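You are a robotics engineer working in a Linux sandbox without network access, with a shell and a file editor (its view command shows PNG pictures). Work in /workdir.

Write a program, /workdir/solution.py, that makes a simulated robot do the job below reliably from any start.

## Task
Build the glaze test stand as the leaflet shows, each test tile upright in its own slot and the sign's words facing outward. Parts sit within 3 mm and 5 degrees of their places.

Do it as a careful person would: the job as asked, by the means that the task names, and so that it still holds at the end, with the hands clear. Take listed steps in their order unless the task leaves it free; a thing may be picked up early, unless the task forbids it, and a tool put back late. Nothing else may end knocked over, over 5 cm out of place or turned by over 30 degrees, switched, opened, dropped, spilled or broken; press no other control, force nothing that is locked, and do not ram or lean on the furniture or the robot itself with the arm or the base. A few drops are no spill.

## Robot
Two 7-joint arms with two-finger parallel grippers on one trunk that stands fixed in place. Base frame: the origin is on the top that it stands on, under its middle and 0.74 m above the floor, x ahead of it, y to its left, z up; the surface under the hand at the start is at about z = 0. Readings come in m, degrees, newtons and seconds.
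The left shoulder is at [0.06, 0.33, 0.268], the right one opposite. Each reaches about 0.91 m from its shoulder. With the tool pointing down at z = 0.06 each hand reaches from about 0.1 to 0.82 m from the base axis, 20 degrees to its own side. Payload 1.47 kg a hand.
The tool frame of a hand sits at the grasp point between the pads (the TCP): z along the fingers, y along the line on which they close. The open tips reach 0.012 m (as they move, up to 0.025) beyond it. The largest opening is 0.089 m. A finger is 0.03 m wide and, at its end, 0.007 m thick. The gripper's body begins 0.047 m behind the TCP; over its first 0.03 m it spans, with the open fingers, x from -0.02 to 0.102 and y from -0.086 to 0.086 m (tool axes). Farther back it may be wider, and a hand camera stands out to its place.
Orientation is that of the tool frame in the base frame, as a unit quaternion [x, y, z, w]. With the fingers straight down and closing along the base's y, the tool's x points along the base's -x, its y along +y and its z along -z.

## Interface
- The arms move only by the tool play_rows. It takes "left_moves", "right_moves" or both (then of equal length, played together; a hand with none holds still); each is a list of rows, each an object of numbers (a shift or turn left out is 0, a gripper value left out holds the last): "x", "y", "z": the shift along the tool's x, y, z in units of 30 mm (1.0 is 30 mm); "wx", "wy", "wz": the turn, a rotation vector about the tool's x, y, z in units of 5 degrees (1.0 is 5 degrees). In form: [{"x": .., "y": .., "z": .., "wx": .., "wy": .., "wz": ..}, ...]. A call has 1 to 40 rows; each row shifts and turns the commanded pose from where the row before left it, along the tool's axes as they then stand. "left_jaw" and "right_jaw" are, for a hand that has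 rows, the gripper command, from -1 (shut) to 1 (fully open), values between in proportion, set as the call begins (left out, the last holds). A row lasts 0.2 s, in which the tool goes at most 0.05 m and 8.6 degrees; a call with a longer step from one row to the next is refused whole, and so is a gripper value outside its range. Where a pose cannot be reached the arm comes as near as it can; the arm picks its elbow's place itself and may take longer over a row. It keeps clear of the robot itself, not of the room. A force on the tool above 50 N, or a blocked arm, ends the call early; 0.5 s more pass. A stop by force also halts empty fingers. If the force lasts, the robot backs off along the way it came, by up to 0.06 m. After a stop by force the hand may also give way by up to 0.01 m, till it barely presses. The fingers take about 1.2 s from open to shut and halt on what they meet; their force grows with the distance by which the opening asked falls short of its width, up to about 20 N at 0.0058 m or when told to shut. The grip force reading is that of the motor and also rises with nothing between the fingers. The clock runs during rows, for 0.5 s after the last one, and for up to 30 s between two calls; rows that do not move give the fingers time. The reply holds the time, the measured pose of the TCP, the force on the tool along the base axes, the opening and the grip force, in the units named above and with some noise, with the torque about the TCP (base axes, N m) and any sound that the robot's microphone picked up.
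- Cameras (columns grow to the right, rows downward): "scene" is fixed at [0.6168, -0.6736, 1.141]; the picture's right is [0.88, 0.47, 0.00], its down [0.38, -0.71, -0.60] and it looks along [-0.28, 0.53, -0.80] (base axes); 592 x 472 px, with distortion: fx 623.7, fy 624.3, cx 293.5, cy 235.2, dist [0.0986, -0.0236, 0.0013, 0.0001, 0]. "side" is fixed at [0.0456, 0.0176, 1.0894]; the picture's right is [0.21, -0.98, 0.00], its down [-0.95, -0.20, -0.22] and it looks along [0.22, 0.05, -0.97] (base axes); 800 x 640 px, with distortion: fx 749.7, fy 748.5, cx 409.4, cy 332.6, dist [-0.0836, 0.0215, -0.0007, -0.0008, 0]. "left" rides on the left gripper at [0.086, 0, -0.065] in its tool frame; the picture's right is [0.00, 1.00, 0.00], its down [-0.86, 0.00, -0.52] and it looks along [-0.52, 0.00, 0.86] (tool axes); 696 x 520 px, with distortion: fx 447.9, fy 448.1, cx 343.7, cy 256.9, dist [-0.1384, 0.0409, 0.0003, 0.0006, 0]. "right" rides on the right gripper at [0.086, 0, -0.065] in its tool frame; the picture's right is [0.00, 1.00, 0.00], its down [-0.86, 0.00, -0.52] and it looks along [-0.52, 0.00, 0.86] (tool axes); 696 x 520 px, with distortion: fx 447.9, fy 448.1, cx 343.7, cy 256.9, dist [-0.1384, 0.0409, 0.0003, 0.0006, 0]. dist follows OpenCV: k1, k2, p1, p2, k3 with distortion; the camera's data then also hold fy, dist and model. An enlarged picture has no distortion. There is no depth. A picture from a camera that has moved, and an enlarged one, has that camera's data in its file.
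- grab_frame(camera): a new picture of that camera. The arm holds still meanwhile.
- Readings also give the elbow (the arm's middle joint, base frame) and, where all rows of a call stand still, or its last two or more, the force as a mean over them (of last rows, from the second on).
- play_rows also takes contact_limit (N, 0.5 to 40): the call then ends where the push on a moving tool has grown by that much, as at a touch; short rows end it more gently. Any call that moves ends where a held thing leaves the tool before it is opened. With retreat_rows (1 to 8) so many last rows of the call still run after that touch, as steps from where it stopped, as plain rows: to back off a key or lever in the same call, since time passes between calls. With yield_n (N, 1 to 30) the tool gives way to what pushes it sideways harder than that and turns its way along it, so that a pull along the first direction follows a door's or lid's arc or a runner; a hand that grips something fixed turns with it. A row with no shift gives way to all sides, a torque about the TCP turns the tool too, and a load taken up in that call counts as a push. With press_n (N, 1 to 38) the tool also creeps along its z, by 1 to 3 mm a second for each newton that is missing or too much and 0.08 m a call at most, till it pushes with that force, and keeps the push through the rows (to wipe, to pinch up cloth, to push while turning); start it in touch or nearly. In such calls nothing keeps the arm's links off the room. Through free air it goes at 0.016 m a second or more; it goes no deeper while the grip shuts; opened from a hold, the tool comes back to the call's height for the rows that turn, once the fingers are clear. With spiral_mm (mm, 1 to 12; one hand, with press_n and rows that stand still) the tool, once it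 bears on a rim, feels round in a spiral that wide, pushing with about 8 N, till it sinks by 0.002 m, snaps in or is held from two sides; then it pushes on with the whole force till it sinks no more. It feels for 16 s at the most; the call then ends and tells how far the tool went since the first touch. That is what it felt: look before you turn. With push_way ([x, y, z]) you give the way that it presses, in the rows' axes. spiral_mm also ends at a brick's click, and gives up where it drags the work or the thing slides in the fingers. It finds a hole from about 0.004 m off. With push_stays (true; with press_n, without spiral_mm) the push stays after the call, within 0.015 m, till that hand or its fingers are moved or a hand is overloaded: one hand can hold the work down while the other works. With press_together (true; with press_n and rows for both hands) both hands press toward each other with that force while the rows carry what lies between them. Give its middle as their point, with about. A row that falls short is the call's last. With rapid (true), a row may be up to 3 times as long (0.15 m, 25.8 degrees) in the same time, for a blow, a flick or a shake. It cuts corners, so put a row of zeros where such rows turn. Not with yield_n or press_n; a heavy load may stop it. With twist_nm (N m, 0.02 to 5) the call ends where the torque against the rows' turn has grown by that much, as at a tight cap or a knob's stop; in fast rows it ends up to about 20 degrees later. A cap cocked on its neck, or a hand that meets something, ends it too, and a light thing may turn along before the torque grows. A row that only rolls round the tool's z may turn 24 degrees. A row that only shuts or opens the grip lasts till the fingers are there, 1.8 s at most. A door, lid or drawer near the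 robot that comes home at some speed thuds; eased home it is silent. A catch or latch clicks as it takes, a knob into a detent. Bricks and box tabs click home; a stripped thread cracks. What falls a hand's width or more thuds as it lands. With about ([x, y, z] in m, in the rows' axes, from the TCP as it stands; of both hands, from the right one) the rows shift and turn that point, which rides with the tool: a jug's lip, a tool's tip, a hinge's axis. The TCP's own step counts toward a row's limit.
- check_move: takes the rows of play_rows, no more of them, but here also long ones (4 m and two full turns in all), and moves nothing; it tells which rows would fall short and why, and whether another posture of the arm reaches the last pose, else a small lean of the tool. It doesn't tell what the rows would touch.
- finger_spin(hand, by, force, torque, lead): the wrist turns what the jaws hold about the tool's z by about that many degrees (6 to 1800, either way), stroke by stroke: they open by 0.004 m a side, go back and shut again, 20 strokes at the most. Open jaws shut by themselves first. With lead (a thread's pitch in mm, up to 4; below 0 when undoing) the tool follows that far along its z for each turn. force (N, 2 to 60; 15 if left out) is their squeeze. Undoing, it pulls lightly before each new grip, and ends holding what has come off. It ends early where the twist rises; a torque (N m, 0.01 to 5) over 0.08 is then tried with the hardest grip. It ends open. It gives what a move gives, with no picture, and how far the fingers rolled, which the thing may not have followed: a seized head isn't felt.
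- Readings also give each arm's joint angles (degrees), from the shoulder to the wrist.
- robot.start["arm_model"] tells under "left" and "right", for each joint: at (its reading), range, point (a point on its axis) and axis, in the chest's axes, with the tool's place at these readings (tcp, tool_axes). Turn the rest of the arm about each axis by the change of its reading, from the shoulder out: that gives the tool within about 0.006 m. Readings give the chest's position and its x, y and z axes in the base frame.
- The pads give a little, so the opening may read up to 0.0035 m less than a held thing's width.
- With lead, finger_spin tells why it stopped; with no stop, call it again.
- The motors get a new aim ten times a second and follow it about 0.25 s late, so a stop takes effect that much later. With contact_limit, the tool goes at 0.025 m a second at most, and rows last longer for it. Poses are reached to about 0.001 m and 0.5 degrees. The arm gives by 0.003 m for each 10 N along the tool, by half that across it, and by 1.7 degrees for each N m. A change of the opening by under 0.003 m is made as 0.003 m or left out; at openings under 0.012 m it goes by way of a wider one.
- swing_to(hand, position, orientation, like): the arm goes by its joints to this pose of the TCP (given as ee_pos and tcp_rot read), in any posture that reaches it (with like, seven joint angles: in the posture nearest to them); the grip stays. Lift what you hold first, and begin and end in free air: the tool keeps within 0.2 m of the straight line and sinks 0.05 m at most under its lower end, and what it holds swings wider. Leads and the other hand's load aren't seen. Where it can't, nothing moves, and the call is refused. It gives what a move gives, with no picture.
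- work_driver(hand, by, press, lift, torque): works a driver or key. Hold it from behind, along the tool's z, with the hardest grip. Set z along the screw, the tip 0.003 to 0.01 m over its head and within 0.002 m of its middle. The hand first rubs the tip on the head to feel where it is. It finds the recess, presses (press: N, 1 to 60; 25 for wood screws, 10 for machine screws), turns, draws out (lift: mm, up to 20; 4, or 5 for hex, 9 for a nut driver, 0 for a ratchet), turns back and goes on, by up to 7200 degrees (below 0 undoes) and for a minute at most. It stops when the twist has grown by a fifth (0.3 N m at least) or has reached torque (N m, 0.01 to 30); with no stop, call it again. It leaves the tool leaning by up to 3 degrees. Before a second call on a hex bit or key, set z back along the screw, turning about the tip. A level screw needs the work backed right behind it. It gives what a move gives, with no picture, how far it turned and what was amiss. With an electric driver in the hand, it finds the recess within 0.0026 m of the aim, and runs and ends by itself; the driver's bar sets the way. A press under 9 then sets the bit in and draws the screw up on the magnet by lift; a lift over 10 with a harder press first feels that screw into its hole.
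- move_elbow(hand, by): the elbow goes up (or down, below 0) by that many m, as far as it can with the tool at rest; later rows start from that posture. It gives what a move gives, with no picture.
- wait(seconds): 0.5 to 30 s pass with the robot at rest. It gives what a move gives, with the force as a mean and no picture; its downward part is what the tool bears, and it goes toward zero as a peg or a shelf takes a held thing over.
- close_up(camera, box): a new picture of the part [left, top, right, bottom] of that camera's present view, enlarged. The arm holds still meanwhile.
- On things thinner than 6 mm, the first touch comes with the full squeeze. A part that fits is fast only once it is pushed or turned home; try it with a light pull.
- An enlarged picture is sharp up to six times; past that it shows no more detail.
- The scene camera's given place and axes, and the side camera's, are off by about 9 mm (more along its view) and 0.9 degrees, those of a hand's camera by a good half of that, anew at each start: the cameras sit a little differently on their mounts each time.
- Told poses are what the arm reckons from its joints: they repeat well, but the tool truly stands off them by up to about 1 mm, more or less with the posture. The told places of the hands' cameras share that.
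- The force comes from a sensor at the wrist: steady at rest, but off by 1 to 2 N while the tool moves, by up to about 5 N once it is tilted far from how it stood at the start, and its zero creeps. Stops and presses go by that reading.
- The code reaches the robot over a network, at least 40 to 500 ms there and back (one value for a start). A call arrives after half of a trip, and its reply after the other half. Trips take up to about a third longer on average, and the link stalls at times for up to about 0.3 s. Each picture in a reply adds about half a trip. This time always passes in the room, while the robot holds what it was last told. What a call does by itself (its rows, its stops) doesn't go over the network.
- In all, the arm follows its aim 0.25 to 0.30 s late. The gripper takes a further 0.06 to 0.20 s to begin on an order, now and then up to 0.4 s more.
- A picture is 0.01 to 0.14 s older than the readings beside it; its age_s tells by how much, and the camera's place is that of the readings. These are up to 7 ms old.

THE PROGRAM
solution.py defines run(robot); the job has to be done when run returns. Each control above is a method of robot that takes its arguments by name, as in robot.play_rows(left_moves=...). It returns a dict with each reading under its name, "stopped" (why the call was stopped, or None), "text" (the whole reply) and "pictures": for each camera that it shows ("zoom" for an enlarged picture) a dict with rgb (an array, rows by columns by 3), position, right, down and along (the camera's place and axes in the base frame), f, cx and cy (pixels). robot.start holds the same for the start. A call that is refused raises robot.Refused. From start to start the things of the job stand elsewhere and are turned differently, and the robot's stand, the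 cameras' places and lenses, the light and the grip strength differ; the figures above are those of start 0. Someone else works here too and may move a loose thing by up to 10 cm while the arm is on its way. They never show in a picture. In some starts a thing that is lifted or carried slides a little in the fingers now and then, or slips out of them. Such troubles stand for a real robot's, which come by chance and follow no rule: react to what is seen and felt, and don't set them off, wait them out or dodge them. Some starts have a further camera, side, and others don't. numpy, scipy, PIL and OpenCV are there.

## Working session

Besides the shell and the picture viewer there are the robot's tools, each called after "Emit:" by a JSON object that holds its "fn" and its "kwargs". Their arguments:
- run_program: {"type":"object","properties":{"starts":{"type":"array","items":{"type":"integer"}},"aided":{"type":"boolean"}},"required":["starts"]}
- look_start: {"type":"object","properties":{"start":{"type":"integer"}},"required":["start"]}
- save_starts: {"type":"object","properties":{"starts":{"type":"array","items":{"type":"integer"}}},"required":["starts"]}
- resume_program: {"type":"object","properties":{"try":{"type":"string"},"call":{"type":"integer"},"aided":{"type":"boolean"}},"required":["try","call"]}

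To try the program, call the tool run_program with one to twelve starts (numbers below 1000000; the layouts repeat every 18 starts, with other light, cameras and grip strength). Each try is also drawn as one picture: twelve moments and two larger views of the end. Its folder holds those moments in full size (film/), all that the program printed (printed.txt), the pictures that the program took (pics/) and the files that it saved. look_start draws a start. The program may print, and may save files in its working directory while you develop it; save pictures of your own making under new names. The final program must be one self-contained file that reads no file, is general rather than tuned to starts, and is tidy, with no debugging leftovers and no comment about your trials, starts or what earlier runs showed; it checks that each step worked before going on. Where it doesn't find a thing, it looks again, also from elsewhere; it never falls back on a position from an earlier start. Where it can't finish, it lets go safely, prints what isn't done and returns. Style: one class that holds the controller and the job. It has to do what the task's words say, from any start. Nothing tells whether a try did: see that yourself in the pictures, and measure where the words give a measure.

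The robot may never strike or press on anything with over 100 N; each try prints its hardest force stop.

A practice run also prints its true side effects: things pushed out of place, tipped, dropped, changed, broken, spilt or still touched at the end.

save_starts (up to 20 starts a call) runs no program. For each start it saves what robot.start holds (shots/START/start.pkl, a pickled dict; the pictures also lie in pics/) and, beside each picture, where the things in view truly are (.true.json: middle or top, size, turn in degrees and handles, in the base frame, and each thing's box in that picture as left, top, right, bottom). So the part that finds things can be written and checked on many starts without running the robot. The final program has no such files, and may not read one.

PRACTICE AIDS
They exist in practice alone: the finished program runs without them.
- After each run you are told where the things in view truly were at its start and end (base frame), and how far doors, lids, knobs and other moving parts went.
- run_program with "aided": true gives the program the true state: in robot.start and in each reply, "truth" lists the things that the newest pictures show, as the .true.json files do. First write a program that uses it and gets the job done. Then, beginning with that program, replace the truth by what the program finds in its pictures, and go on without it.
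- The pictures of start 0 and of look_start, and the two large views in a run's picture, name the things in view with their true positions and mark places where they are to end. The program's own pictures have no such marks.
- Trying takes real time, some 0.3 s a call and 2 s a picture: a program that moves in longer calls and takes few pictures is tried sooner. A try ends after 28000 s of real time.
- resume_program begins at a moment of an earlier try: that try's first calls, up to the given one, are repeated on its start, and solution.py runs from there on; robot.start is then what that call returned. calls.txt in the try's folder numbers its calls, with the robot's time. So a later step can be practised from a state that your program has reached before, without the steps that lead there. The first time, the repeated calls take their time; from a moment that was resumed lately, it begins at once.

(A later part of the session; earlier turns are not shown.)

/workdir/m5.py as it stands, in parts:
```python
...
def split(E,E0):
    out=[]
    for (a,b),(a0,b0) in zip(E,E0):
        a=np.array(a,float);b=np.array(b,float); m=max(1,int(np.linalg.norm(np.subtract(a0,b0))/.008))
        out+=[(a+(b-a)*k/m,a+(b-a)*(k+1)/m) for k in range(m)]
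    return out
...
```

View /workdir/v/a.png

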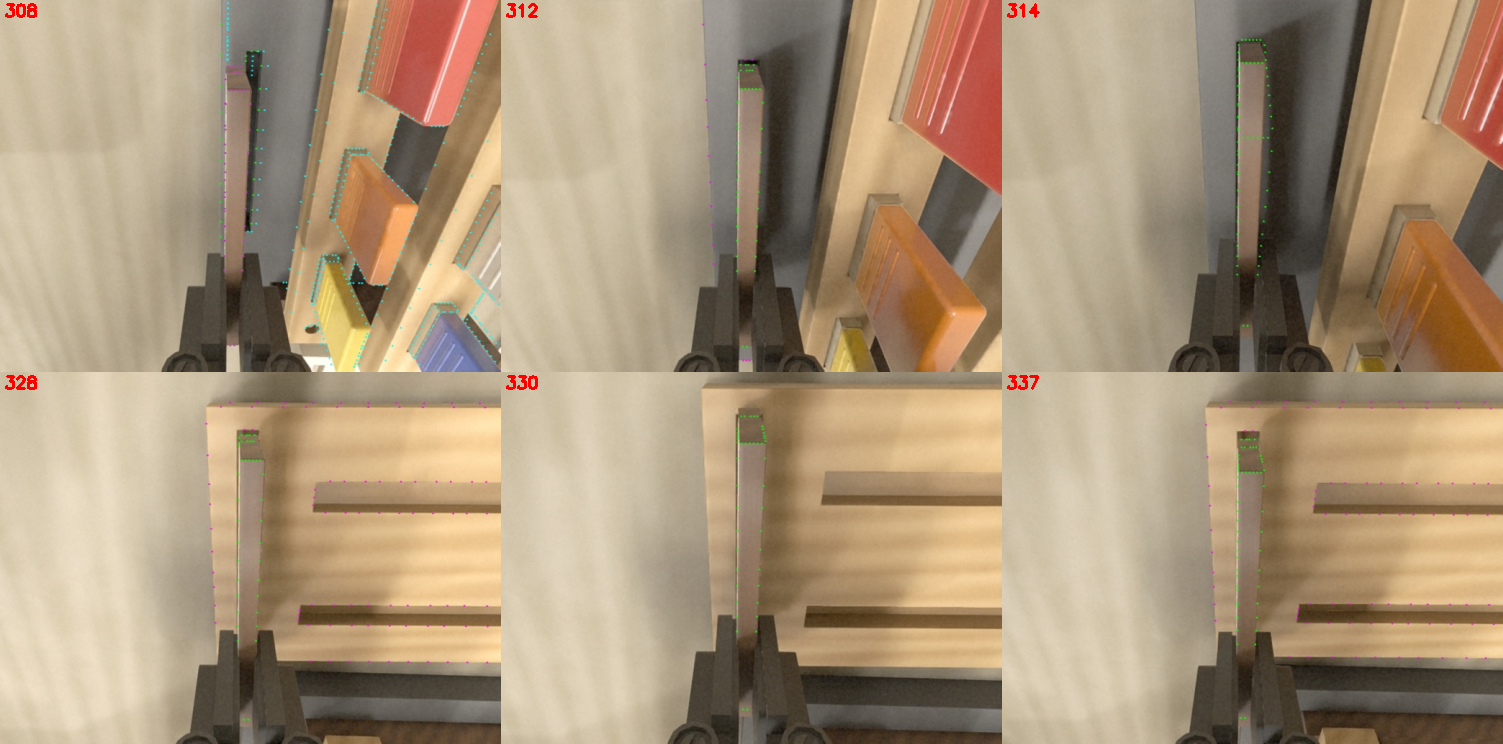

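```bash
cd /workdir; sed -n '/PLAN sign/,$p' runs/018_start13/log.txt | cut -c1-190 | grep -v "best sign 1 \|fit block\|fit plinth" | head -42; echo; for d in runs/018_*; do echo -n "$d: "; grep -E "^\[.*best .* (1|9) " $d/log.txt | python3 -c "
import sys,re
last=None
for l in sys.stdin:
    m=re.match(r'\[(\d+) .*best (\w+) (\d) ([\d.]+) (\S+) \[(.*)\]',l); v=[float(x) for x in m[6].split()]
    if m[3]=='9' and float(m[4])>.5 and (max(map(abs,v[:3]))>2 or max(map(abs,v[3:]))>3): print(m[1],m[2],'%.0f/%.0f'%(v[2],max(v[3:],key=abs)),end='; ')
print()"; done | cut -c1-330
```

```text
[304 630s] PLAN sign ('place', 'plinth', 'left', 6, array([ 0.  , 29.  , 45.64]), 0, 3.0, 3.0) 0.1s
[308 644s]    fit sign 1 0.83 14 [-0.11  0.01  0.    0.    0.    0.05]
[310 646s]    fit sign 1 0.78 14 [-0.12 -0.83  0.    0.    0.   -0.3 ]
[312 651s]   jaw 0 5.9 [-0.4, 0.1, 0.3] [ -6.3 -19.4  27.  169.   17.4  29.6 -85.8]
[313 653s] HELD sign ('place', 'plinth', 'left', 6, array([-0.  , 28.24, 45.6 ]), 0, 3.0, 3.0) 0.0s
[316 658s]    best sign 9 0.83 18 [-0.    0.01 -0.06  0.02  0.    0.01]
[316 658s]   measure True [-9.43  3.13 50.83  0.43  0.25 -0.26]
[318 662s]   measure True [-0.84  0.06 14.79 -0.2  -0.16 -0.34]
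[320 665s]   measure True [ 0.43 -0.86 14.87 -1.09 -0.12  0.12]
[321 667s]   LOST [252.7  48.2  67.5] time_s: 667.0 left_ee_pos: [0.2527, 0.0482, 0.0675] left_tcp_rot: [-0.707, 0.707, 0.005, 0.004] left_force: [-0.4, 1.1, 3.4] left_torque: [-0.03, -0.04,
[321 667s]   STOP left  [-0.27 -0.28 -1.12 -0.08  0.23 -0.09] [-0.4, 1.1, 3.4] 4 [-10.4 -15.   69.4 153.1  24.1  35.5 -51.8]
[321 667s] RESULT sign loose
[322 668s]   STOP left stopped in row [-0.35  0.49  3.91  0.08 -0.08 -0.  ] [-0.5, 0.5, 0.2] None 
[331 700s]    best sign 20 0.65 36 [-119.37   39.19   18.8   103.27   19.31   -7.21]
[337 732s]    best sign 2 0.75 32 [ -0.1   -1.18  34.63 179.18   0.08  -1.2 ]
[337 732s]    fit sign 1 0.73 31 [ 0.09  0.   -0.   -0.    0.   -0.02]
[337 732s] SEARCH sign True [252.13  20.35  36.  ] up [ 0. -0. -1.] read True 19s
[337 732s] PLAN sign ('lay_down', '', 'left', 6, array([  0.  , -29.  ,  -9.64]), 0, 3.0, 3.0) 2.2s
[339 741s]    fit sign 1 0.72 17 [ 0.16  0.42 -0.   -0.    0.    0.02]
[339 741s]    fit sign 1 0.72 17 [-0.  0. -0. -0.  0.  0.]
[341 744s]    fit sign 1 0.71 15 [-0.5   0.01 -0.   -0.    0.    0.05]
[341 744s]    fit sign 1 0.71 15 [-0.   -0.   -0.   -0.    0.    0.01]
[343 750s]   jaw 0 5.9 [-0.4, 0.3, 0.1] [-35.5 -22.9  98.3 143.   36.6  39.9 -56.1]
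[344 752s] HELD sign ('lay_down', '', 'left', 6, array([  0.  , -28.88,  -9.9 ]), 0, 3.0, 3.0) 1.5s
[347 761s]   STOP left stopped in row [ 0.08  0.3  -3.   -0.23 -0.05 -0.11] [-0.5, -0.2, 0.8] 4 
[348 763s]   jaw 13 12.9 [-0.5, 0.4, 0.2] [-38.3 -40.9 109.8 125.4  52.2  52.   38.9]
[349 765s] LAID sign [ 151.22 -120.4    47.03]
[357 786s]    best sign 20 0.61 31 [-94.25 120.68 103.39 -75.22  65.9  -76.38]
[363 816s]    best sign 2 0.71 54 [ 0.36  0.17  0.62 -0.06 -0.74 -0.04]
[363 816s]    fit sign 1 0.68 49 [ 0.06 -0.06  0.   -0.   -0.    0.03]
[363 816s] SEARCH sign True [ 151.66 -118.84   18.  ] up [-0. -0.  1.] read True 20s
[363 816s] PLAN sign ('place', 'plinth', 'right', 6, array([  0.  , -29.  ,  45.64]), 0, 3.0, 3.0) 0.0s
[365 821s]    fit sign 1 0.69 14 [ 0.09  0.23  0.   -0.   -0.    0.38]
[365 821s]    fit sign 1 0.69 14 [ 0.   -0.01 -0.    0.    0.   -0.01]
[367 824s]    fit sign 1 0.65 17 [-0.19 -0.11 -0.   -0.   -0.    0.1 ]
[367 824s]    fit sign 1 0.64 17 [-0. -0. -0. -0. -0.  0.]
[369 829s]   jaw 0 5.9 [0.5, 0.3, 0.3] [  38.3  -24.3   29.3  173.5   23.5   30.1 -135.9]
[370 831s] HELD sign ('place', 'plinth', 'right', 6, array([  0.  , -28.85,  46.3 ]), 0, 3.0, 3.0) 0.0s
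[373 836s]    best sign 9 0.80 21 [-0.05  1.83  2.    1.94 -0.1   0.04]
[373 836s]   measure True [-11.52   0.9   53.92   2.66   0.03   0.24]
[375 840s]   measure True [-0.38 -0.24 14.23  0.42 -0.1  -0.18]
[376 843s]   STOP right stopped in row [ -0.33   0.04 -12.57  -0.08   0.03  -0.01] [0.2, 0.3, 0.6] 8 

runs/018_start11: 254 tile -6/2; 258 tile -1/9; 314 sign 10/18; 318 sign -12/-28; 322 sign 3/13; 326 sign -1/-3; 330 sign 2/3; 339 sign 9/19; 343 sign -7/-17; 374 sign 5/-7; 403 sign -2/-5; 
runs/018_start13: 180 tile -6/1; 260 tile -1/-9; 294 tile -7/2; 401 sign 1/4; 
runs/018_start14: 200 tile -1/9; 252 tile -5/-2; 316 sign -2/-3; 
runs/018_start2: 162 tile -5/1; 184 tile -2/10; 622 tile 5/30; 
runs/018_start3: 107 rail -3/-3; 121 rail -3/2; 166 tile -3/10; 209 tile 2/-7; 216 tile -1/6; 356 tile 6/-24; 360 tile 3/21; 622 tile 0/-5; 648 sign -3/-3; 
runs/018_start4: 203 tile -8/-0; 209 tile -2/9; 245 tile -4/-0; 600 tile 9/38; 604 tile -4/-2; 610 tile 8/31; 616 tile 5/-30; 622 tile 8/31; 628 tile 4/-29; 634 tile 7/30; 640 tile 6/-30; 644 tile 7/28; 650 tile 7/-31; 654 tile 6/28; 712 sign -2/-4; 
runs/018_start6: 398 tile 7/-31; 404 tile 6/27; 547 tile 9/-29; 555 tile 2/23; 649 tile 6/-22; 657 tile 1/24; 659 tile 5/-29; 663 tile 7/26; 763 sign -6/8; 853 sign -6/-2; 863 sign -7/0; 867 sign -0/2; 890 sign 1/-5; 
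runs/018_start8: 190 tile -2/-1; 208 tile -8/-1; 282 tile -4/0; 288 tile 8/34; 347 tile -3/-2; 563 tile -7/-2; 626 sign -0/4; 
```

```bash
cd /workdir; ls; ls runs | tail -20; wc -l src/*.py; cat mk.sh; cat summ.sh
```

```text
__pycache__
cal0.pkl
devrec.py
devrun.py
devtools.py
e1.py
ed.py
exp_survey.py
explore_base.py
final.py
m1.py
m2.py
m3.py
m4.py
m5.py
m6.py
m7.py
m8.py
m9.py
meas.py
mk.sh
mont.py
off.py
old
pics
runs
shots
show.py
solution.py
src
start0
summ.sh
t_cal.py
t_cal2.py
t_cal3.py
t_cal4.py
t_cmd.py
t_find.py
t_m.py
t_plan.py
t_rail.py
t_s1.py
t_s2.py
t_tile.py
t_tile2.py
t_tile3.py
t_z.py
v
x_hand.py
x_side.py
x_side2.py
016_start10
016_start11
016_start12
016_start13
016_start14
016_start15
016_start16
016_start17
016_start2
016_start3
016_start6
017_start0
018_start11
018_start13
018_start14
018_start2
018_start3
018_start4
018_start6
018_start8
  353 src/a_head.py
  150 src/b_arm.py
  208 src/c_see.py
  294 src/d_find.py
  439 src/e_job.py
 1444 total
#!/bin/bash
cd /workdir
cat src/a_head.py src/b_arm.py src/c_see.py src/d_find.py src/e_job.py > final.py
cat final.py devtools.py devrec.py devrun.py $1 > solution.py
python3 -m py_compile solution.py
#!/bin/bash
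for d in /workdir/runs/$1_start*; do echo -n "== $(basename $d) "; awk '{ if ($3=="PLAN") {p=1; printf " %s", substr($4,1,3)} else if ($3=="RESULT") {if ($NF!="seated") printf "(%s%s)", $NF, $1; else printf "."} else if ($3=="LOST"||$3=="INJECT"||$3=="LAID"||$3=="GAVEUP") printf "<%s%s>", $3, $1; else if ($3=="SEARCH"||$3=="HANDED"||$3=="SHOWN") printf "<%s%s>", substr($3,1,4), ($0 ~ /True.*(up|$)/ && ($5=="True"||$6=="True")) ? "" : "-NO" $1; else if ($3=="find") {if (p) printf "<find %s>", $4} else if ($3=="STOP" && $5!="stopped") printf "<short%s>", $1 }' $d/log.txt; echo " | $(tail -1 $d/printed.txt)"; done
```

```bash
cd /workdir; cat src/a_head.py src/b_arm.py
```

```text
"""Builds the glaze test stand with the two arms and their hand cameras.

Lengths are in mm, angles in degrees, poses are 4x4 matrices in the base frame.
A part's own frame sits in the middle of its foot, with x from the stand's front
to its back and y along the rails.
"""
import itertools
from functools import partial
from types import SimpleNamespace as Record

import cv2
import numpy as np
from scipy.optimize import linear_sum_assignment
from scipy.spatial.transform import Rotation


def frame(x=0.0, y=0.0, z=0.0, yaw=0.0, pitch=0.0, roll=0.0):
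    pose = np.eye(4)
    pose[:3, :3] = Rotation.from_euler("ZYX", [yaw, pitch, roll], degrees=True).as_matrix()
    pose[:3, 3] = x, y, z
    return pose


def step(vector):
    """The pose of a shift and a rotation vector."""
    pose = np.eye(4)
    pose[:3, :3] = Rotation.from_rotvec(vector[3:], degrees=True).as_matrix()
    pose[:3, 3] = vector[:3]
    return pose


def between(a, b):
    """The shift and rotation vector that lead from pose a to pose b, in a's axes."""
    pose = inverse(a) @ b
    return np.r_[pose[:3, 3], Rotation.from_matrix(pose[:3, :3]).as_rotvec(degrees=True)]


def inverse(pose):
    return np.linalg.inv(pose)


def apply(pose, points):
    return np.asarray(points, float) @ pose[:3, :3].T + pose[:3, 3]


def unit(vectors):
    return vectors / (np.linalg.norm(vectors, axis=-1, keepdims=True) + 1e-12)


def raised(pose, height):
    return frame(z=height) @ pose


def backed(tool, distance):
    """The tool lifted as steeply as the plane of its fingers allows."""
    return frame(*distance * unit(Z - tool[2, 1] * tool[:3, 1])) @ tool


def about(pivot, change):
    """A change that is given in the axes of pivot, for poses in the base frame."""
    return pivot @ change @ inverse(pivot)


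def heading(pose):
    return np.degrees(np.arctan2(-pose[0, 1], pose[1, 1]))


def slant(tool):
    """The angle between the fingers and straight down."""
    return np.degrees(np.arccos(np.clip(-tool[2, 2], -1, 1)))


def line(a, b, radius=0.0, outward=(0, 0, 0)):
    """An edge; one with a radius is the outline of a rounding on its outward side."""
    return np.r_[a, b, radius, outward].astype(float)


def outline(corners):
    return [line(a, b) for a, b in zip(corners, np.roll(corners, -1, 0))]


def rim(x, y, depth, width, z):
    signs = (-1, -1), (1, -1), (1, 1), (-1, 1)
    return outline([(x + i * depth / 2, y + j * width / 2, z) for i, j in signs])


def ring(x, y, radius, z):
    angles = np.arange(10) * np.pi / 5
    radius /= np.cos(np.pi / 10)
    return outline([(x + radius * np.cos(a), y + radius * np.sin(a), z) for a in angles])


def uprights(depth, width, low, high):
    return [line((*edge[:2], low), (*edge[:2], high)) for edge in rim(0, 0, depth, width, 0)]


def box(x, y, depth, width, low, high):
    return (x - depth / 2, y - width / 2, low), (x + depth / 2, y + width / 2, high)


def corners(boxes):
    picks = np.array(list(itertools.product((0, 1), repeat=3)))
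    return np.asarray(boxes, float)[:, picks, np.arange(3)].reshape(-1, 3)


def shape(boxes, edges, spacing, **more):
    """A model: solid boxes, and points along the edges that a camera can see."""
    points, rest = [], []
    for number, edge in enumerate(edges):
        a, b = edge[:3], edge[3:6]
        length = np.linalg.norm(b - a)
        count = max(1, int(length / spacing) - 1)
        points += list(np.linspace(a, b, count + 2)[1:-1])
        rest += [np.r_[(b - a) / length, edge[6:], number]] * count
    rest, boxes = np.array(rest), np.array(boxes, float)
    return Record(boxes=boxes, points=np.array(points), ways=rest[:, :3], radii=rest[:, 3],
                  outward=unit(rest[:, 4:7]), edges=rest[:, 7], spacing=spacing, **more)


def slab(depth, width, height, slots, spacing, extra=(), low=0.0):
    top = rim(0, 0, depth, width, height)
    for slot in slots:
        top += rim(*slot, height)
    edges = top + rim(0, 0, depth, width, low) + uprights(depth, width, low, height) + list(extra)
    return shape([box(0, 0, depth, width, 0, height)], edges, spacing, top=np.array(top))


def stepped_side():
    profile = [(-60, CHAMFER), (-60, 26), (-20, 26), (-20, 56), (20, 56), (20, 86), (60, 86), (60, CHAMFER)]
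    edges = [line((x, -5, z), (x, 5, z)) for x, z in profile]
    for y in (-5, 5):
        edges += outline([(x, y, z) for x, z in profile])
    boxes = []
    for x, z in STEPS:
        boxes += [box(x, 0, 40, 10, 0, z), box(x, 0, 5, 5, z, z + 15)]
        edges += [line((x, 0, z + 2), (x, 0, z + 13), 3.5, way)
                  for way in ((1, 0, 0), (-1, 0, 0), (0, 1, 0), (0, -1, 0))]
    return shape(boxes, edges, 1.5)


def test_tile():
    edges = rim(0, 0, 8, 34, CHAMFER) + uprights(8, 34, CHAMFER, 16) + rim(0, 0, 8, 34, 16)
    x, y, z, radius = 2.5, 15.5, 53.6, 1.4
    for i in (-1, 1):
        edges += [line((x * i, y * j, 18), (x * i, y * j, z), radius, (i, j, 0)) for j in (-1, 1)]
        edges += [line((x * i, -y, z), (x * i, y, z), radius, (i, 0, 1)),
                  line((-x, y * i, z), (x, y * i, z), radius, (0, i, 1))]
    return shape([box(0, 0, 8, 34, 0, 55)], edges, 1.0)


def leaflet():
    top = 135, 265
    sheet = outline([(0, -210, 0), (0, 210, 0), (top[0], 210, top[1]), (top[0], -210, top[1])])
    shares = np.linspace(0, 1, 13)
    return shape([((a * top[0], -210, a * top[1]), (195, 210, b * top[1]))
                  for a, b in zip(shares, shares[1:])], sheet, 12.0)


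def finger_outlines():
    edges = []
    for s in (-1, 1):
        edges += [line((11, s * 44.35, 10.48), (-11, s * 44.35, 10.48)),
                  line((-13.73, s * 44.35, 7), (-13.73, s * 44.35, -16)),
                  line((15, s * 47.0, 11.29), (15, s * 50.7, 11.29)),
                  line((15, s * 52.62, 8), (15, s * 52.62, -1)),
                  line((9, s * 58.0, 0), (9, s * 58.1, -16))]
    return shape(np.zeros((0, 2, 3)), edges, 0.6)


def fingertip(opening):
    """How far the fingers reach beyond the TCP."""
    return 12 + 55 * (np.cos(np.arcsin((opening / 2 - 8.9) / 55)) - 0.7644)


def gripper_boxes(opening):
    h, tip = opening / 2, fingertip(opening)
    boxes = [((-22, -52, -130), (30, 52, -47)), ((-58, -16, -118), (-32, 16, -80)),
             ((30, -14, -135), (110, 14, -64)), ((-48, -48, -300), (48, 48, -130))]
    for x, inner, outer, low, high in ((16, 0, 7, tip - 38, tip), (8.5, 7, 14, tip - 38, tip - 10),
                                       (14, 2, 19, tip - 56, tip - 36), (7, 14, 34, -50, tip - 52),
                                       (7, 30, min(53, 86 - h), -55, -38)):
        boxes += [((-x, h + inner, low), (x, h + outer, high)),
                  ((-x, -h - outer, low), (x, -h - inner, high))]
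    return np.array(boxes, float)


def solids(pose, boxes):
    """Boxes as rows of middle, three axes and half sizes."""
    boxes = np.asarray(boxes, float).reshape(-1, 2, 3)
    rows = np.empty((len(boxes), 5, 3))
    rows[:, 0], rows[:, 1:4] = apply(pose, boxes.mean(1)), pose[:3, :3].T
    rows[:, 4] = (boxes[:, 1] - boxes[:, 0]) / 2
    return rows


def gap(these, those):
    """A lower bound of the distance between two sets of solids; below 0 they overlap."""
    apart = np.linalg.norm(these[:, None, 0] - those[None, :, 0], axis=2)
    apart -= np.linalg.norm(these[:, 4], axis=1)[:, None] + np.linalg.norm(those[:, 4], axis=1)
    i, j = np.nonzero(apart < 30)
    if not len(i):
        return 30.0
    a, b = these[i], those[j]
    crossed = np.cross(a[:, 1:4, None], b[:, None, 1:4]).reshape(-1, 9, 3)
    axes = np.concatenate([a[:, 1:4], b[:, 1:4], unit(crossed)], 1)
    room = np.abs(axes @ (a[:, 0] - b[:, 0])[..., None])
    for solid in (a, b):
        room -= np.abs(axes @ solid[:, 1:4].transpose(0, 2, 1)) @ solid[:, 4, :, None]
    room[np.linalg.norm(axes, axis=2) < 0.5] = -np.inf
    return min(30.0, room.max(1).min())


def hidden(points, eye, blockers):
    """Which of the points lie behind one of the solids."""
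    if not len(blockers) or not len(points):
        return np.zeros(len(points), bool)
    origin = np.einsum("bij,bj->bi", blockers[:, 1:4], eye - blockers[:, 0])
    rays = np.einsum("bij,nj->nbi", blockers[:, 1:4], points - eye) + 1e-9
    a, b = (-blockers[:, 4] - origin) / rays, (blockers[:, 4] - origin) / rays
    enter, leave = np.minimum(a, b).max(2), np.maximum(a, b).min(2)
    return ((enter < leave) & (enter > 0) & (enter < 1)).any(1)


def grasps(kind):
    """Ways to hold a part, best first; each has the tool's pose in the part's frame."""
    found, boxes = [], SHAPES[kind].boxes
    for ups, across, width, tips, spots, cost in GRIPS[kind]:
        for up, tip, spot, pitch, way in itertools.product(ups, tips, np.array(spots), PITCHES, (across, -across)):
            pose = np.eye(4)
            pose[:3, :3] = np.c_[np.cross(up, way), way, -up]
            pose[:3, 3] = spot + up * (((corners(boxes) - spot) @ up).min() + tip + 15 * np.sin(np.radians(abs(pitch))))
            pose = pose @ frame(pitch=pitch) @ frame(z=-fingertip(width))
            if gap(solids(pose, gripper_boxes(width)[:4]), solids(np.eye(4), boxes)) > 3:
                found.append(Record(pose=pose, width=width, cost=cost + 0.01 * abs(pitch) + 0.05 * (tip - tips[0])
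                                    + 0.015 * abs(np.linalg.norm(spot) - np.linalg.norm(spots[0]))))
    return sorted(found, key=lambda grasp: grasp.cost)


def altered(record, **changes):
    return Record(**{**vars(record), **changes})


def bare(view):
    """The view without the things that hide others in it."""
    return altered(view, scene=[], hands=view.hands[:0])


def lens_matrix(view):
    return np.array([[view.f, 0, view.centre[0]], [0, view.f, view.centre[1]], [0, 0, 1]])


def overhead(view, spot, size):
    """The picture as seen straight down from the same place, with 1 mm a pixel on the table."""
    flat = altered(view, pose=frame(*view.pose[:3, 3], roll=180), f=view.pose[2, 3], centre=np.zeros(2))
    flat.centre = size / 2 - project(flat, spot)
    warp = lens_matrix(view) @ (inverse(view.pose) @ flat.pose)[:3, :3] @ inverse(lens_matrix(flat))
    flat.image = warped(view.image, warp, size)
    return flat


def warped(image, warp, size):
    return cv2.warpPerspective(image, warp, (size, size), flags=cv2.INTER_LINEAR | cv2.WARP_INVERSE_MAP,
                               borderMode=cv2.BORDER_REPLICATE)


def edge_maps(image, count):
    """How clear an edge each pixel lies on, from 0 to 1, for so many directions across it."""
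    floor = (0.4 * (cv2.blur(image, (3, 3)).mean(2) + 40)) ** 2
    dx, dy = cv2.Sobel(image, -1, 1, 0), cv2.Sobel(image, -1, 0, 1)
    slopes = [((float(np.cos(a)) * dx + float(np.sin(a)) * dy) ** 2).sum(2) for a in np.arange(count) * np.pi / count]
    return [slope / (slope + 4 * slopes[k - count // 2] + floor) for k, slope in enumerate(slopes)]


def project(view, points):
    local = apply(inverse(view.pose), points)
    return view.centre + view.f * local[..., :2] / np.maximum(local[..., 2:], 1.0)


def sample(image, pixels):
    grid = pixels.reshape(len(pixels), -1, 2).astype(np.float32)
    values = cv2.remap(image, grid, None, cv2.INTER_LINEAR, borderMode=cv2.BORDER_REPLICATE)
    return values.reshape(pixels.shape[:-1] + image.shape[2:])


def contrasts(colours):
    """Colours without the cast, brightness and contrast that they share."""
    colours = colours - colours.mean(0)
    return colours / colours.std()


X, Y, Z = np.eye(3)
CHAMFER = 1.8
STEPS = (-40, 26), (0, 56), (40, 86)
SLOTS = 58, 0, -58
ROWS = ("red", "orange", "yellow"), ("green", "white", "blue"), ("purple", "pink", "black")
SLOT_FLOOR = 7
SIDE_SEATS = [frame(12, y, SLOT_FLOOR) for y in (-100, 100)]
RAIL_SEATS = [frame(12 + x, 0, SLOT_FLOOR + z) for x, z in STEPS]
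TILE_SEATS = [frame(0, y, 6) for y in SLOTS]
SIGN_SEAT = frame(-68, 0, SLOT_FLOOR)
BLOCK_SEATS = [("side", frame(15, -28, 6)), ("side", frame(15, 28, 6)), ("sign", frame(-71, 0, 6))]
SETTER_SEATS = [("tile", frame(x, y, 6)) for x in (-52, 0, 52) for y in SLOTS]

SHAPES = {
    "plinth": slab(166, 250, 18, [(12, -100, 121.2, 11.2), (12, 100, 121.2, 11.2),
                                  (-68, 0, 7.2, 101.2)], 2.0),
    "block": slab(170, 116, 15, [(15, -28, 122.4, 12), (15, 28, 122.4, 12), (-71, 0, 8, 102.4)], 2.5),
    "setter": slab(140, 176, 15, [(x, y, 10.3, 36.4) for x in (-52, 0, 52) for y in SLOTS], 2.5),
    "rail": slab(28, 228, 18, [(0, y, 9.2, 35.2) for y in SLOTS], 1.5,
                 [edge for y in (-100, 100) for z in (0, 18) for edge in ring(0, y, 4.3, z)]),
    "sign": slab(6, 100, 36, [], 0.8, [line((-3, y, 12), (3, y, 12)) for y in (-50, 50)], CHAMFER),
    "side": stepped_side(),
    "tile": test_tile(),
    "leaflet": leaflet(),
    "fingers": finger_outlines(),
}

GLAZES = {"red": (170, 85, 80), "orange": (210, 110, 65), "yellow": (200, 165, 70),
          "green": (75, 115, 75), "white": (200, 198, 195), "blue": (90, 105, 160),
          "purple": (100, 65, 125), "pink": (200, 125, 155), "black": (75, 75, 75)}

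GRIPS = {  # axes that may point up, closing axis, width, heights of the fingertips, spots, cost
    "side": [([Z], Y, 10, [38], [(12, 0, 0), (0, 0, 0), (24, 0, 0)], 0),
             ([Y, -Y], X, 80, [-4, 1.2], [(20, 0, 41)], 0),
             ([Y, -Y], Z, 56, [-4, 1.2], [(-21, 0, 28)], 0.5)],
    "rail": [([Z, -Z], X, 28, [3], [(0, y, 0) for y in (0, -20, 20, -45, 45)], 0),
             ([X, -X], Z, 18, [10], [(0, y, 9) for y in (0, -45, 45)], 0)],
    "tile": [([Z, -Z], Y, 34, [33], [(0, 0, 0)], 0),
             ([Z, -Z], X, 8, [33], [(0, 0, 0)], 0.8),
             ([X, -X], Y, 34, [-4, 1], [(0, 0, z) for z in (10, 4, 28, 45)], 0),
             ([X, -X], Z, 55, [-4, 1], [(0, 0, 27.5)], 0.5),
             ([Y, -Y], X, 8, [14], [(0, 0, z) for z in (8, 28, 45)], 0)],
    "sign": [([Z, -Z], X, 6, [21], [(0, y, 0) for y in (-29, 29)], 0),
             ([X, -X], Z, 36, [-4, 0.8], [(0, y, 18) for y in (-20, 20, -35, 35)], 0)],
}
PITCHES = 0, 12, -12, 22, -22, 32, -32
GRASPS = {kind: grasps(kind) for kind in GRIPS}

HANDS = "left", "right"
OTHER = {"left": "right", "right": "left"}
DOWN = frame(pitch=180)
CAMERA_TILT = 31.13
CAMERA_MOUNT = frame(86.6, 0, -65, pitch=-CAMERA_TILT) @ frame(yaw=90)
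WIDEST = 88.7
LOOKOUTS = (("right", 280, -200), ("left", 280, 330), ("left", 300, 50), ("right", 300, -420),
            ("left", 380, 480), ("right", 400, -100), ("left", 200, 200), ("right", 200, -250))
RESTS = {"left": frame(220, 690, 400, 200) @ DOWN, "right": frame(220, -690, 400, 160) @ DOWN}
NUDGES = 0, 0, 1.2, -1.2, 2.2, -2.2
MEETING = 380, 0, 370
ROW_KEYS = "x", "y", "z", "wx", "wy", "wz"
ROW_UNITS = np.array([30, 30, 30, 5, 5, 5])


class StandBuilder:
    """The controller of both arms and the job."""

    def __init__(self, robot):
        self.robot = robot
        self.reply = robot.start
        self.arms = robot.start["arm_model"]
        self.lens = {hand: robot.start["pictures"][hand] for hand in HANDS}
        self.chest = np.eye(4)
        self.chest[:3, 3] = 1000 * np.array(robot.start["chest position"])
        self.aim = {hand: self.tool(hand) for hand in HANDS}
        self.mount = {hand: CAMERA_MOUNT for hand in HANDS}
        self.random = np.random.default_rng(0)
        self.parts = []
        self.table = solids(np.eye(4), [box(400, 0, 1600, 2400, -40, 0)])
        self.fixtures = solids(np.eye(4), [box(0, 0, 130, 130, 0, 600)] + [
            box(*self.shoulder(hand)[:2], 130, 130, 0, 330) for hand in HANDS])

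    # Arms

    def tool(self, hand):
        pose = np.eye(4)
        pose[:3, :3] = Rotation.from_quat(self.reply[f"{hand}_tcp_rot"]).as_matrix()
        pose[:3, 3] = 1000 * np.array(self.reply[f"{hand}_ee_pos"])
        return pose

    def opening(self, hand):
        return 1000 * self.reply[f"{hand}_opening"]

    def joints(self, hand):
        return np.array(self.reply[f"{hand}_joint angles"], float)

    def shoulder(self, hand):
        return apply(self.chest, 1000 * np.array(self.arms[hand]["point"][0]))

    def bearing(self, hand, pose):
        dx, dy, _ = pose[:3, 3] - self.shoulder(hand)
        return np.degrees(np.arctan2(dy, dx))

    def wrist_turn(self, hand, pose):
        """The hand's heading against the arm's; the wrist cannot pass through 0 or 360."""
        return (heading(pose) - self.bearing(hand, pose)) % 360

    def forward(self, hand, joints):
        """The tool's pose at these joint angles, and each joint's point and axis."""
        arm, pose, points, axes = self.arms[hand], self.chest, [], []
        for angle, point, axis in zip(joints - arm["at"], 1000 * np.array(arm["point"]), arm["axis"]):
            points.append(apply(pose, point))
            axes.append(pose[:3, :3] @ axis)
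            turn = step(np.r_[0, 0, 0, angle * unit(np.array(axis))])
            turn[:3, 3] = point - turn[:3, :3] @ point
            pose = pose @ turn
        tool = np.eye(4)
        tool[:3, :3], tool[:3, 3] = np.array(arm["tool_axes"]).T, 1000 * np.array(arm["tcp"])
        return pose @ tool, np.array(points), np.array(axes)

    def posture(self, hand, goal):
        """Joint angles for a pose with the elbow up, or None if it is out of easy reach."""
        side = 1 if hand == "right" else -1
        joints = np.array([side * self.bearing(hand, goal), -10, 0, 120, 0, 65,
                           side * (180 - self.wrist_turn(hand, goal))], float)
        free = [0, 1, 3, 4, 5, 6]
        for _ in range(30):
            pose, points, axes = self.forward(hand, joints)
            miss = (between(pose, goal).reshape(2, 3) @ pose[:3, :3].T).ravel() * [1, 1, 1, 4, 4, 4]
            if np.abs(miss).max() < 0.5:
                low, high = np.array(self.arms[hand]["range"]).T
                margin = np.minimum(joints - low, high - joints)
                wrist_and_tool = np.array([points[5], pose[:3, 3]])
                apart = np.linalg.norm((wrist_and_tool - self.shoulder(OTHER[hand]))[:, :2], axis=1)
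                return joints if (margin > [10, 10, 0, 4, 15, 8, 20]).all() and (apart > (220, 170)).all() else None
            slopes = np.c_[np.radians(np.cross(axes, pose[:3, 3] - points)), 4 * axes][free].T
            change = np.linalg.solve(slopes.T @ slopes + 0.01 * np.eye(6), slopes.T @ miss)
            joints[free] += change * min(1, 20 / np.abs(change).max())
        return None

    def path(self, hand, start, goal, pace=40.0):
        """Poses from start to goal, turning the way round that the wrist allows.

        A short way is straight; a long one bends round the shoulder.
        """
        turn = (heading(goal) - heading(start) + 180) % 360 - 180
        sweep = self.bearing(hand, goal) - self.bearing(hand, start)
        if abs(turn) > 15:
            swept = self.wrist_turn(hand, goal) - self.wrist_turn(hand, start) + sweep
            turn += 360 * round((swept - turn) / 360)
        tilt = between(frame(yaw=turn) @ start, goal)[3:]
        if np.linalg.norm(goal[:2, 3] - start[:2, 3]) < 120:
            sweep = 0.0
        centre = self.shoulder(hand)
        a, b = start[:3, 3] - centre, apply(frame(yaw=-sweep), goal[:3, 3] - centre)
        length = np.hypot(np.linalg.norm(b - a), np.radians(sweep) * np.linalg.norm([a[:2], b[:2]], axis=1).max())
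        count, poses = int(np.ceil(max(1, length / pace, (abs(turn) + np.linalg.norm(tilt)) / 8))), []
        for share in np.arange(1, count + 1) / count:
            pose = frame(yaw=share * turn) @ start @ step(np.r_[0, 0, 0, share * tilt])
            pose[:3, 3] = centre + apply(frame(yaw=share * sweep), a + share * (b - a))
            poses.append(pose)
        return poses

    def play(self, hand, poses, opening=None, **options):
        """Moves through the poses. True if nothing stopped the hand."""
        if opening is not None:
            options[f"{hand}_jaw"] = float(np.clip(2 * opening / WIDEST - 1, -1, 1))
        for first in range(0, len(poses), 40):
            rows, length = [], 0.0
            for pose in poses[first:first + 40]:
                change = between(self.aim[hand], pose) / ROW_UNITS
                length += 30 * np.linalg.norm(change[:3])
                rows.append({key: float(v) for key, v in zip(ROW_KEYS, change) if abs(v) > 1e-7})
                self.aim[hand] = pose
            self.reply = self.robot.play_rows(**{f"{hand}_moves": rows}, **options)
            miss = np.abs(between(self.aim[hand], self.tool(hand))).max()
            stopped = self.lost_load(hand) or self.reply["stopped"] or miss > 3 + length / 100
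            if stopped or length > 60:
                self.aim[hand] = self.tool(hand)
            if stopped:
                return False
        return True

    def lost_load(self, hand):
        """Notices when the held part has slipped out of the fingers."""
        part = self.held(hand)
        if part is None or self.opening(hand) > part.width - 3.5:
            return False
        part.pose, part.hand, part.known, part.fallen = self.tool(hand) @ part.grip, None, False, True
        return True

    def move(self, hand, *goals, pace=40.0, **options):
        poses = [self.aim[hand]]
        for goal in goals:
            poses += self.path(hand, poses[-1], goal, pace) + [goal]
        return self.play(hand, poses[1:], **options)

    def set_jaw(self, hand, opening):
        self.play(hand, [self.aim[hand]] * 3, opening)

    def swing(self, hand, goal):
        """Goes by the joints to a pose in free air, in the posture with the elbow up."""
        joints = self.posture(hand, goal)
        if joints is None:
            return False
        try:
            self.reply = self.robot.swing_to(
                hand=hand, position=list(goal[:3, 3] / 1000), like=list(joints),
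                orientation=list(Rotation.from_matrix(goal[:3, :3]).as_quat()))
        except self.robot.Refused:
            return False
        self.aim[hand] = self.tool(hand)
        return not self.reply["stopped"]
```

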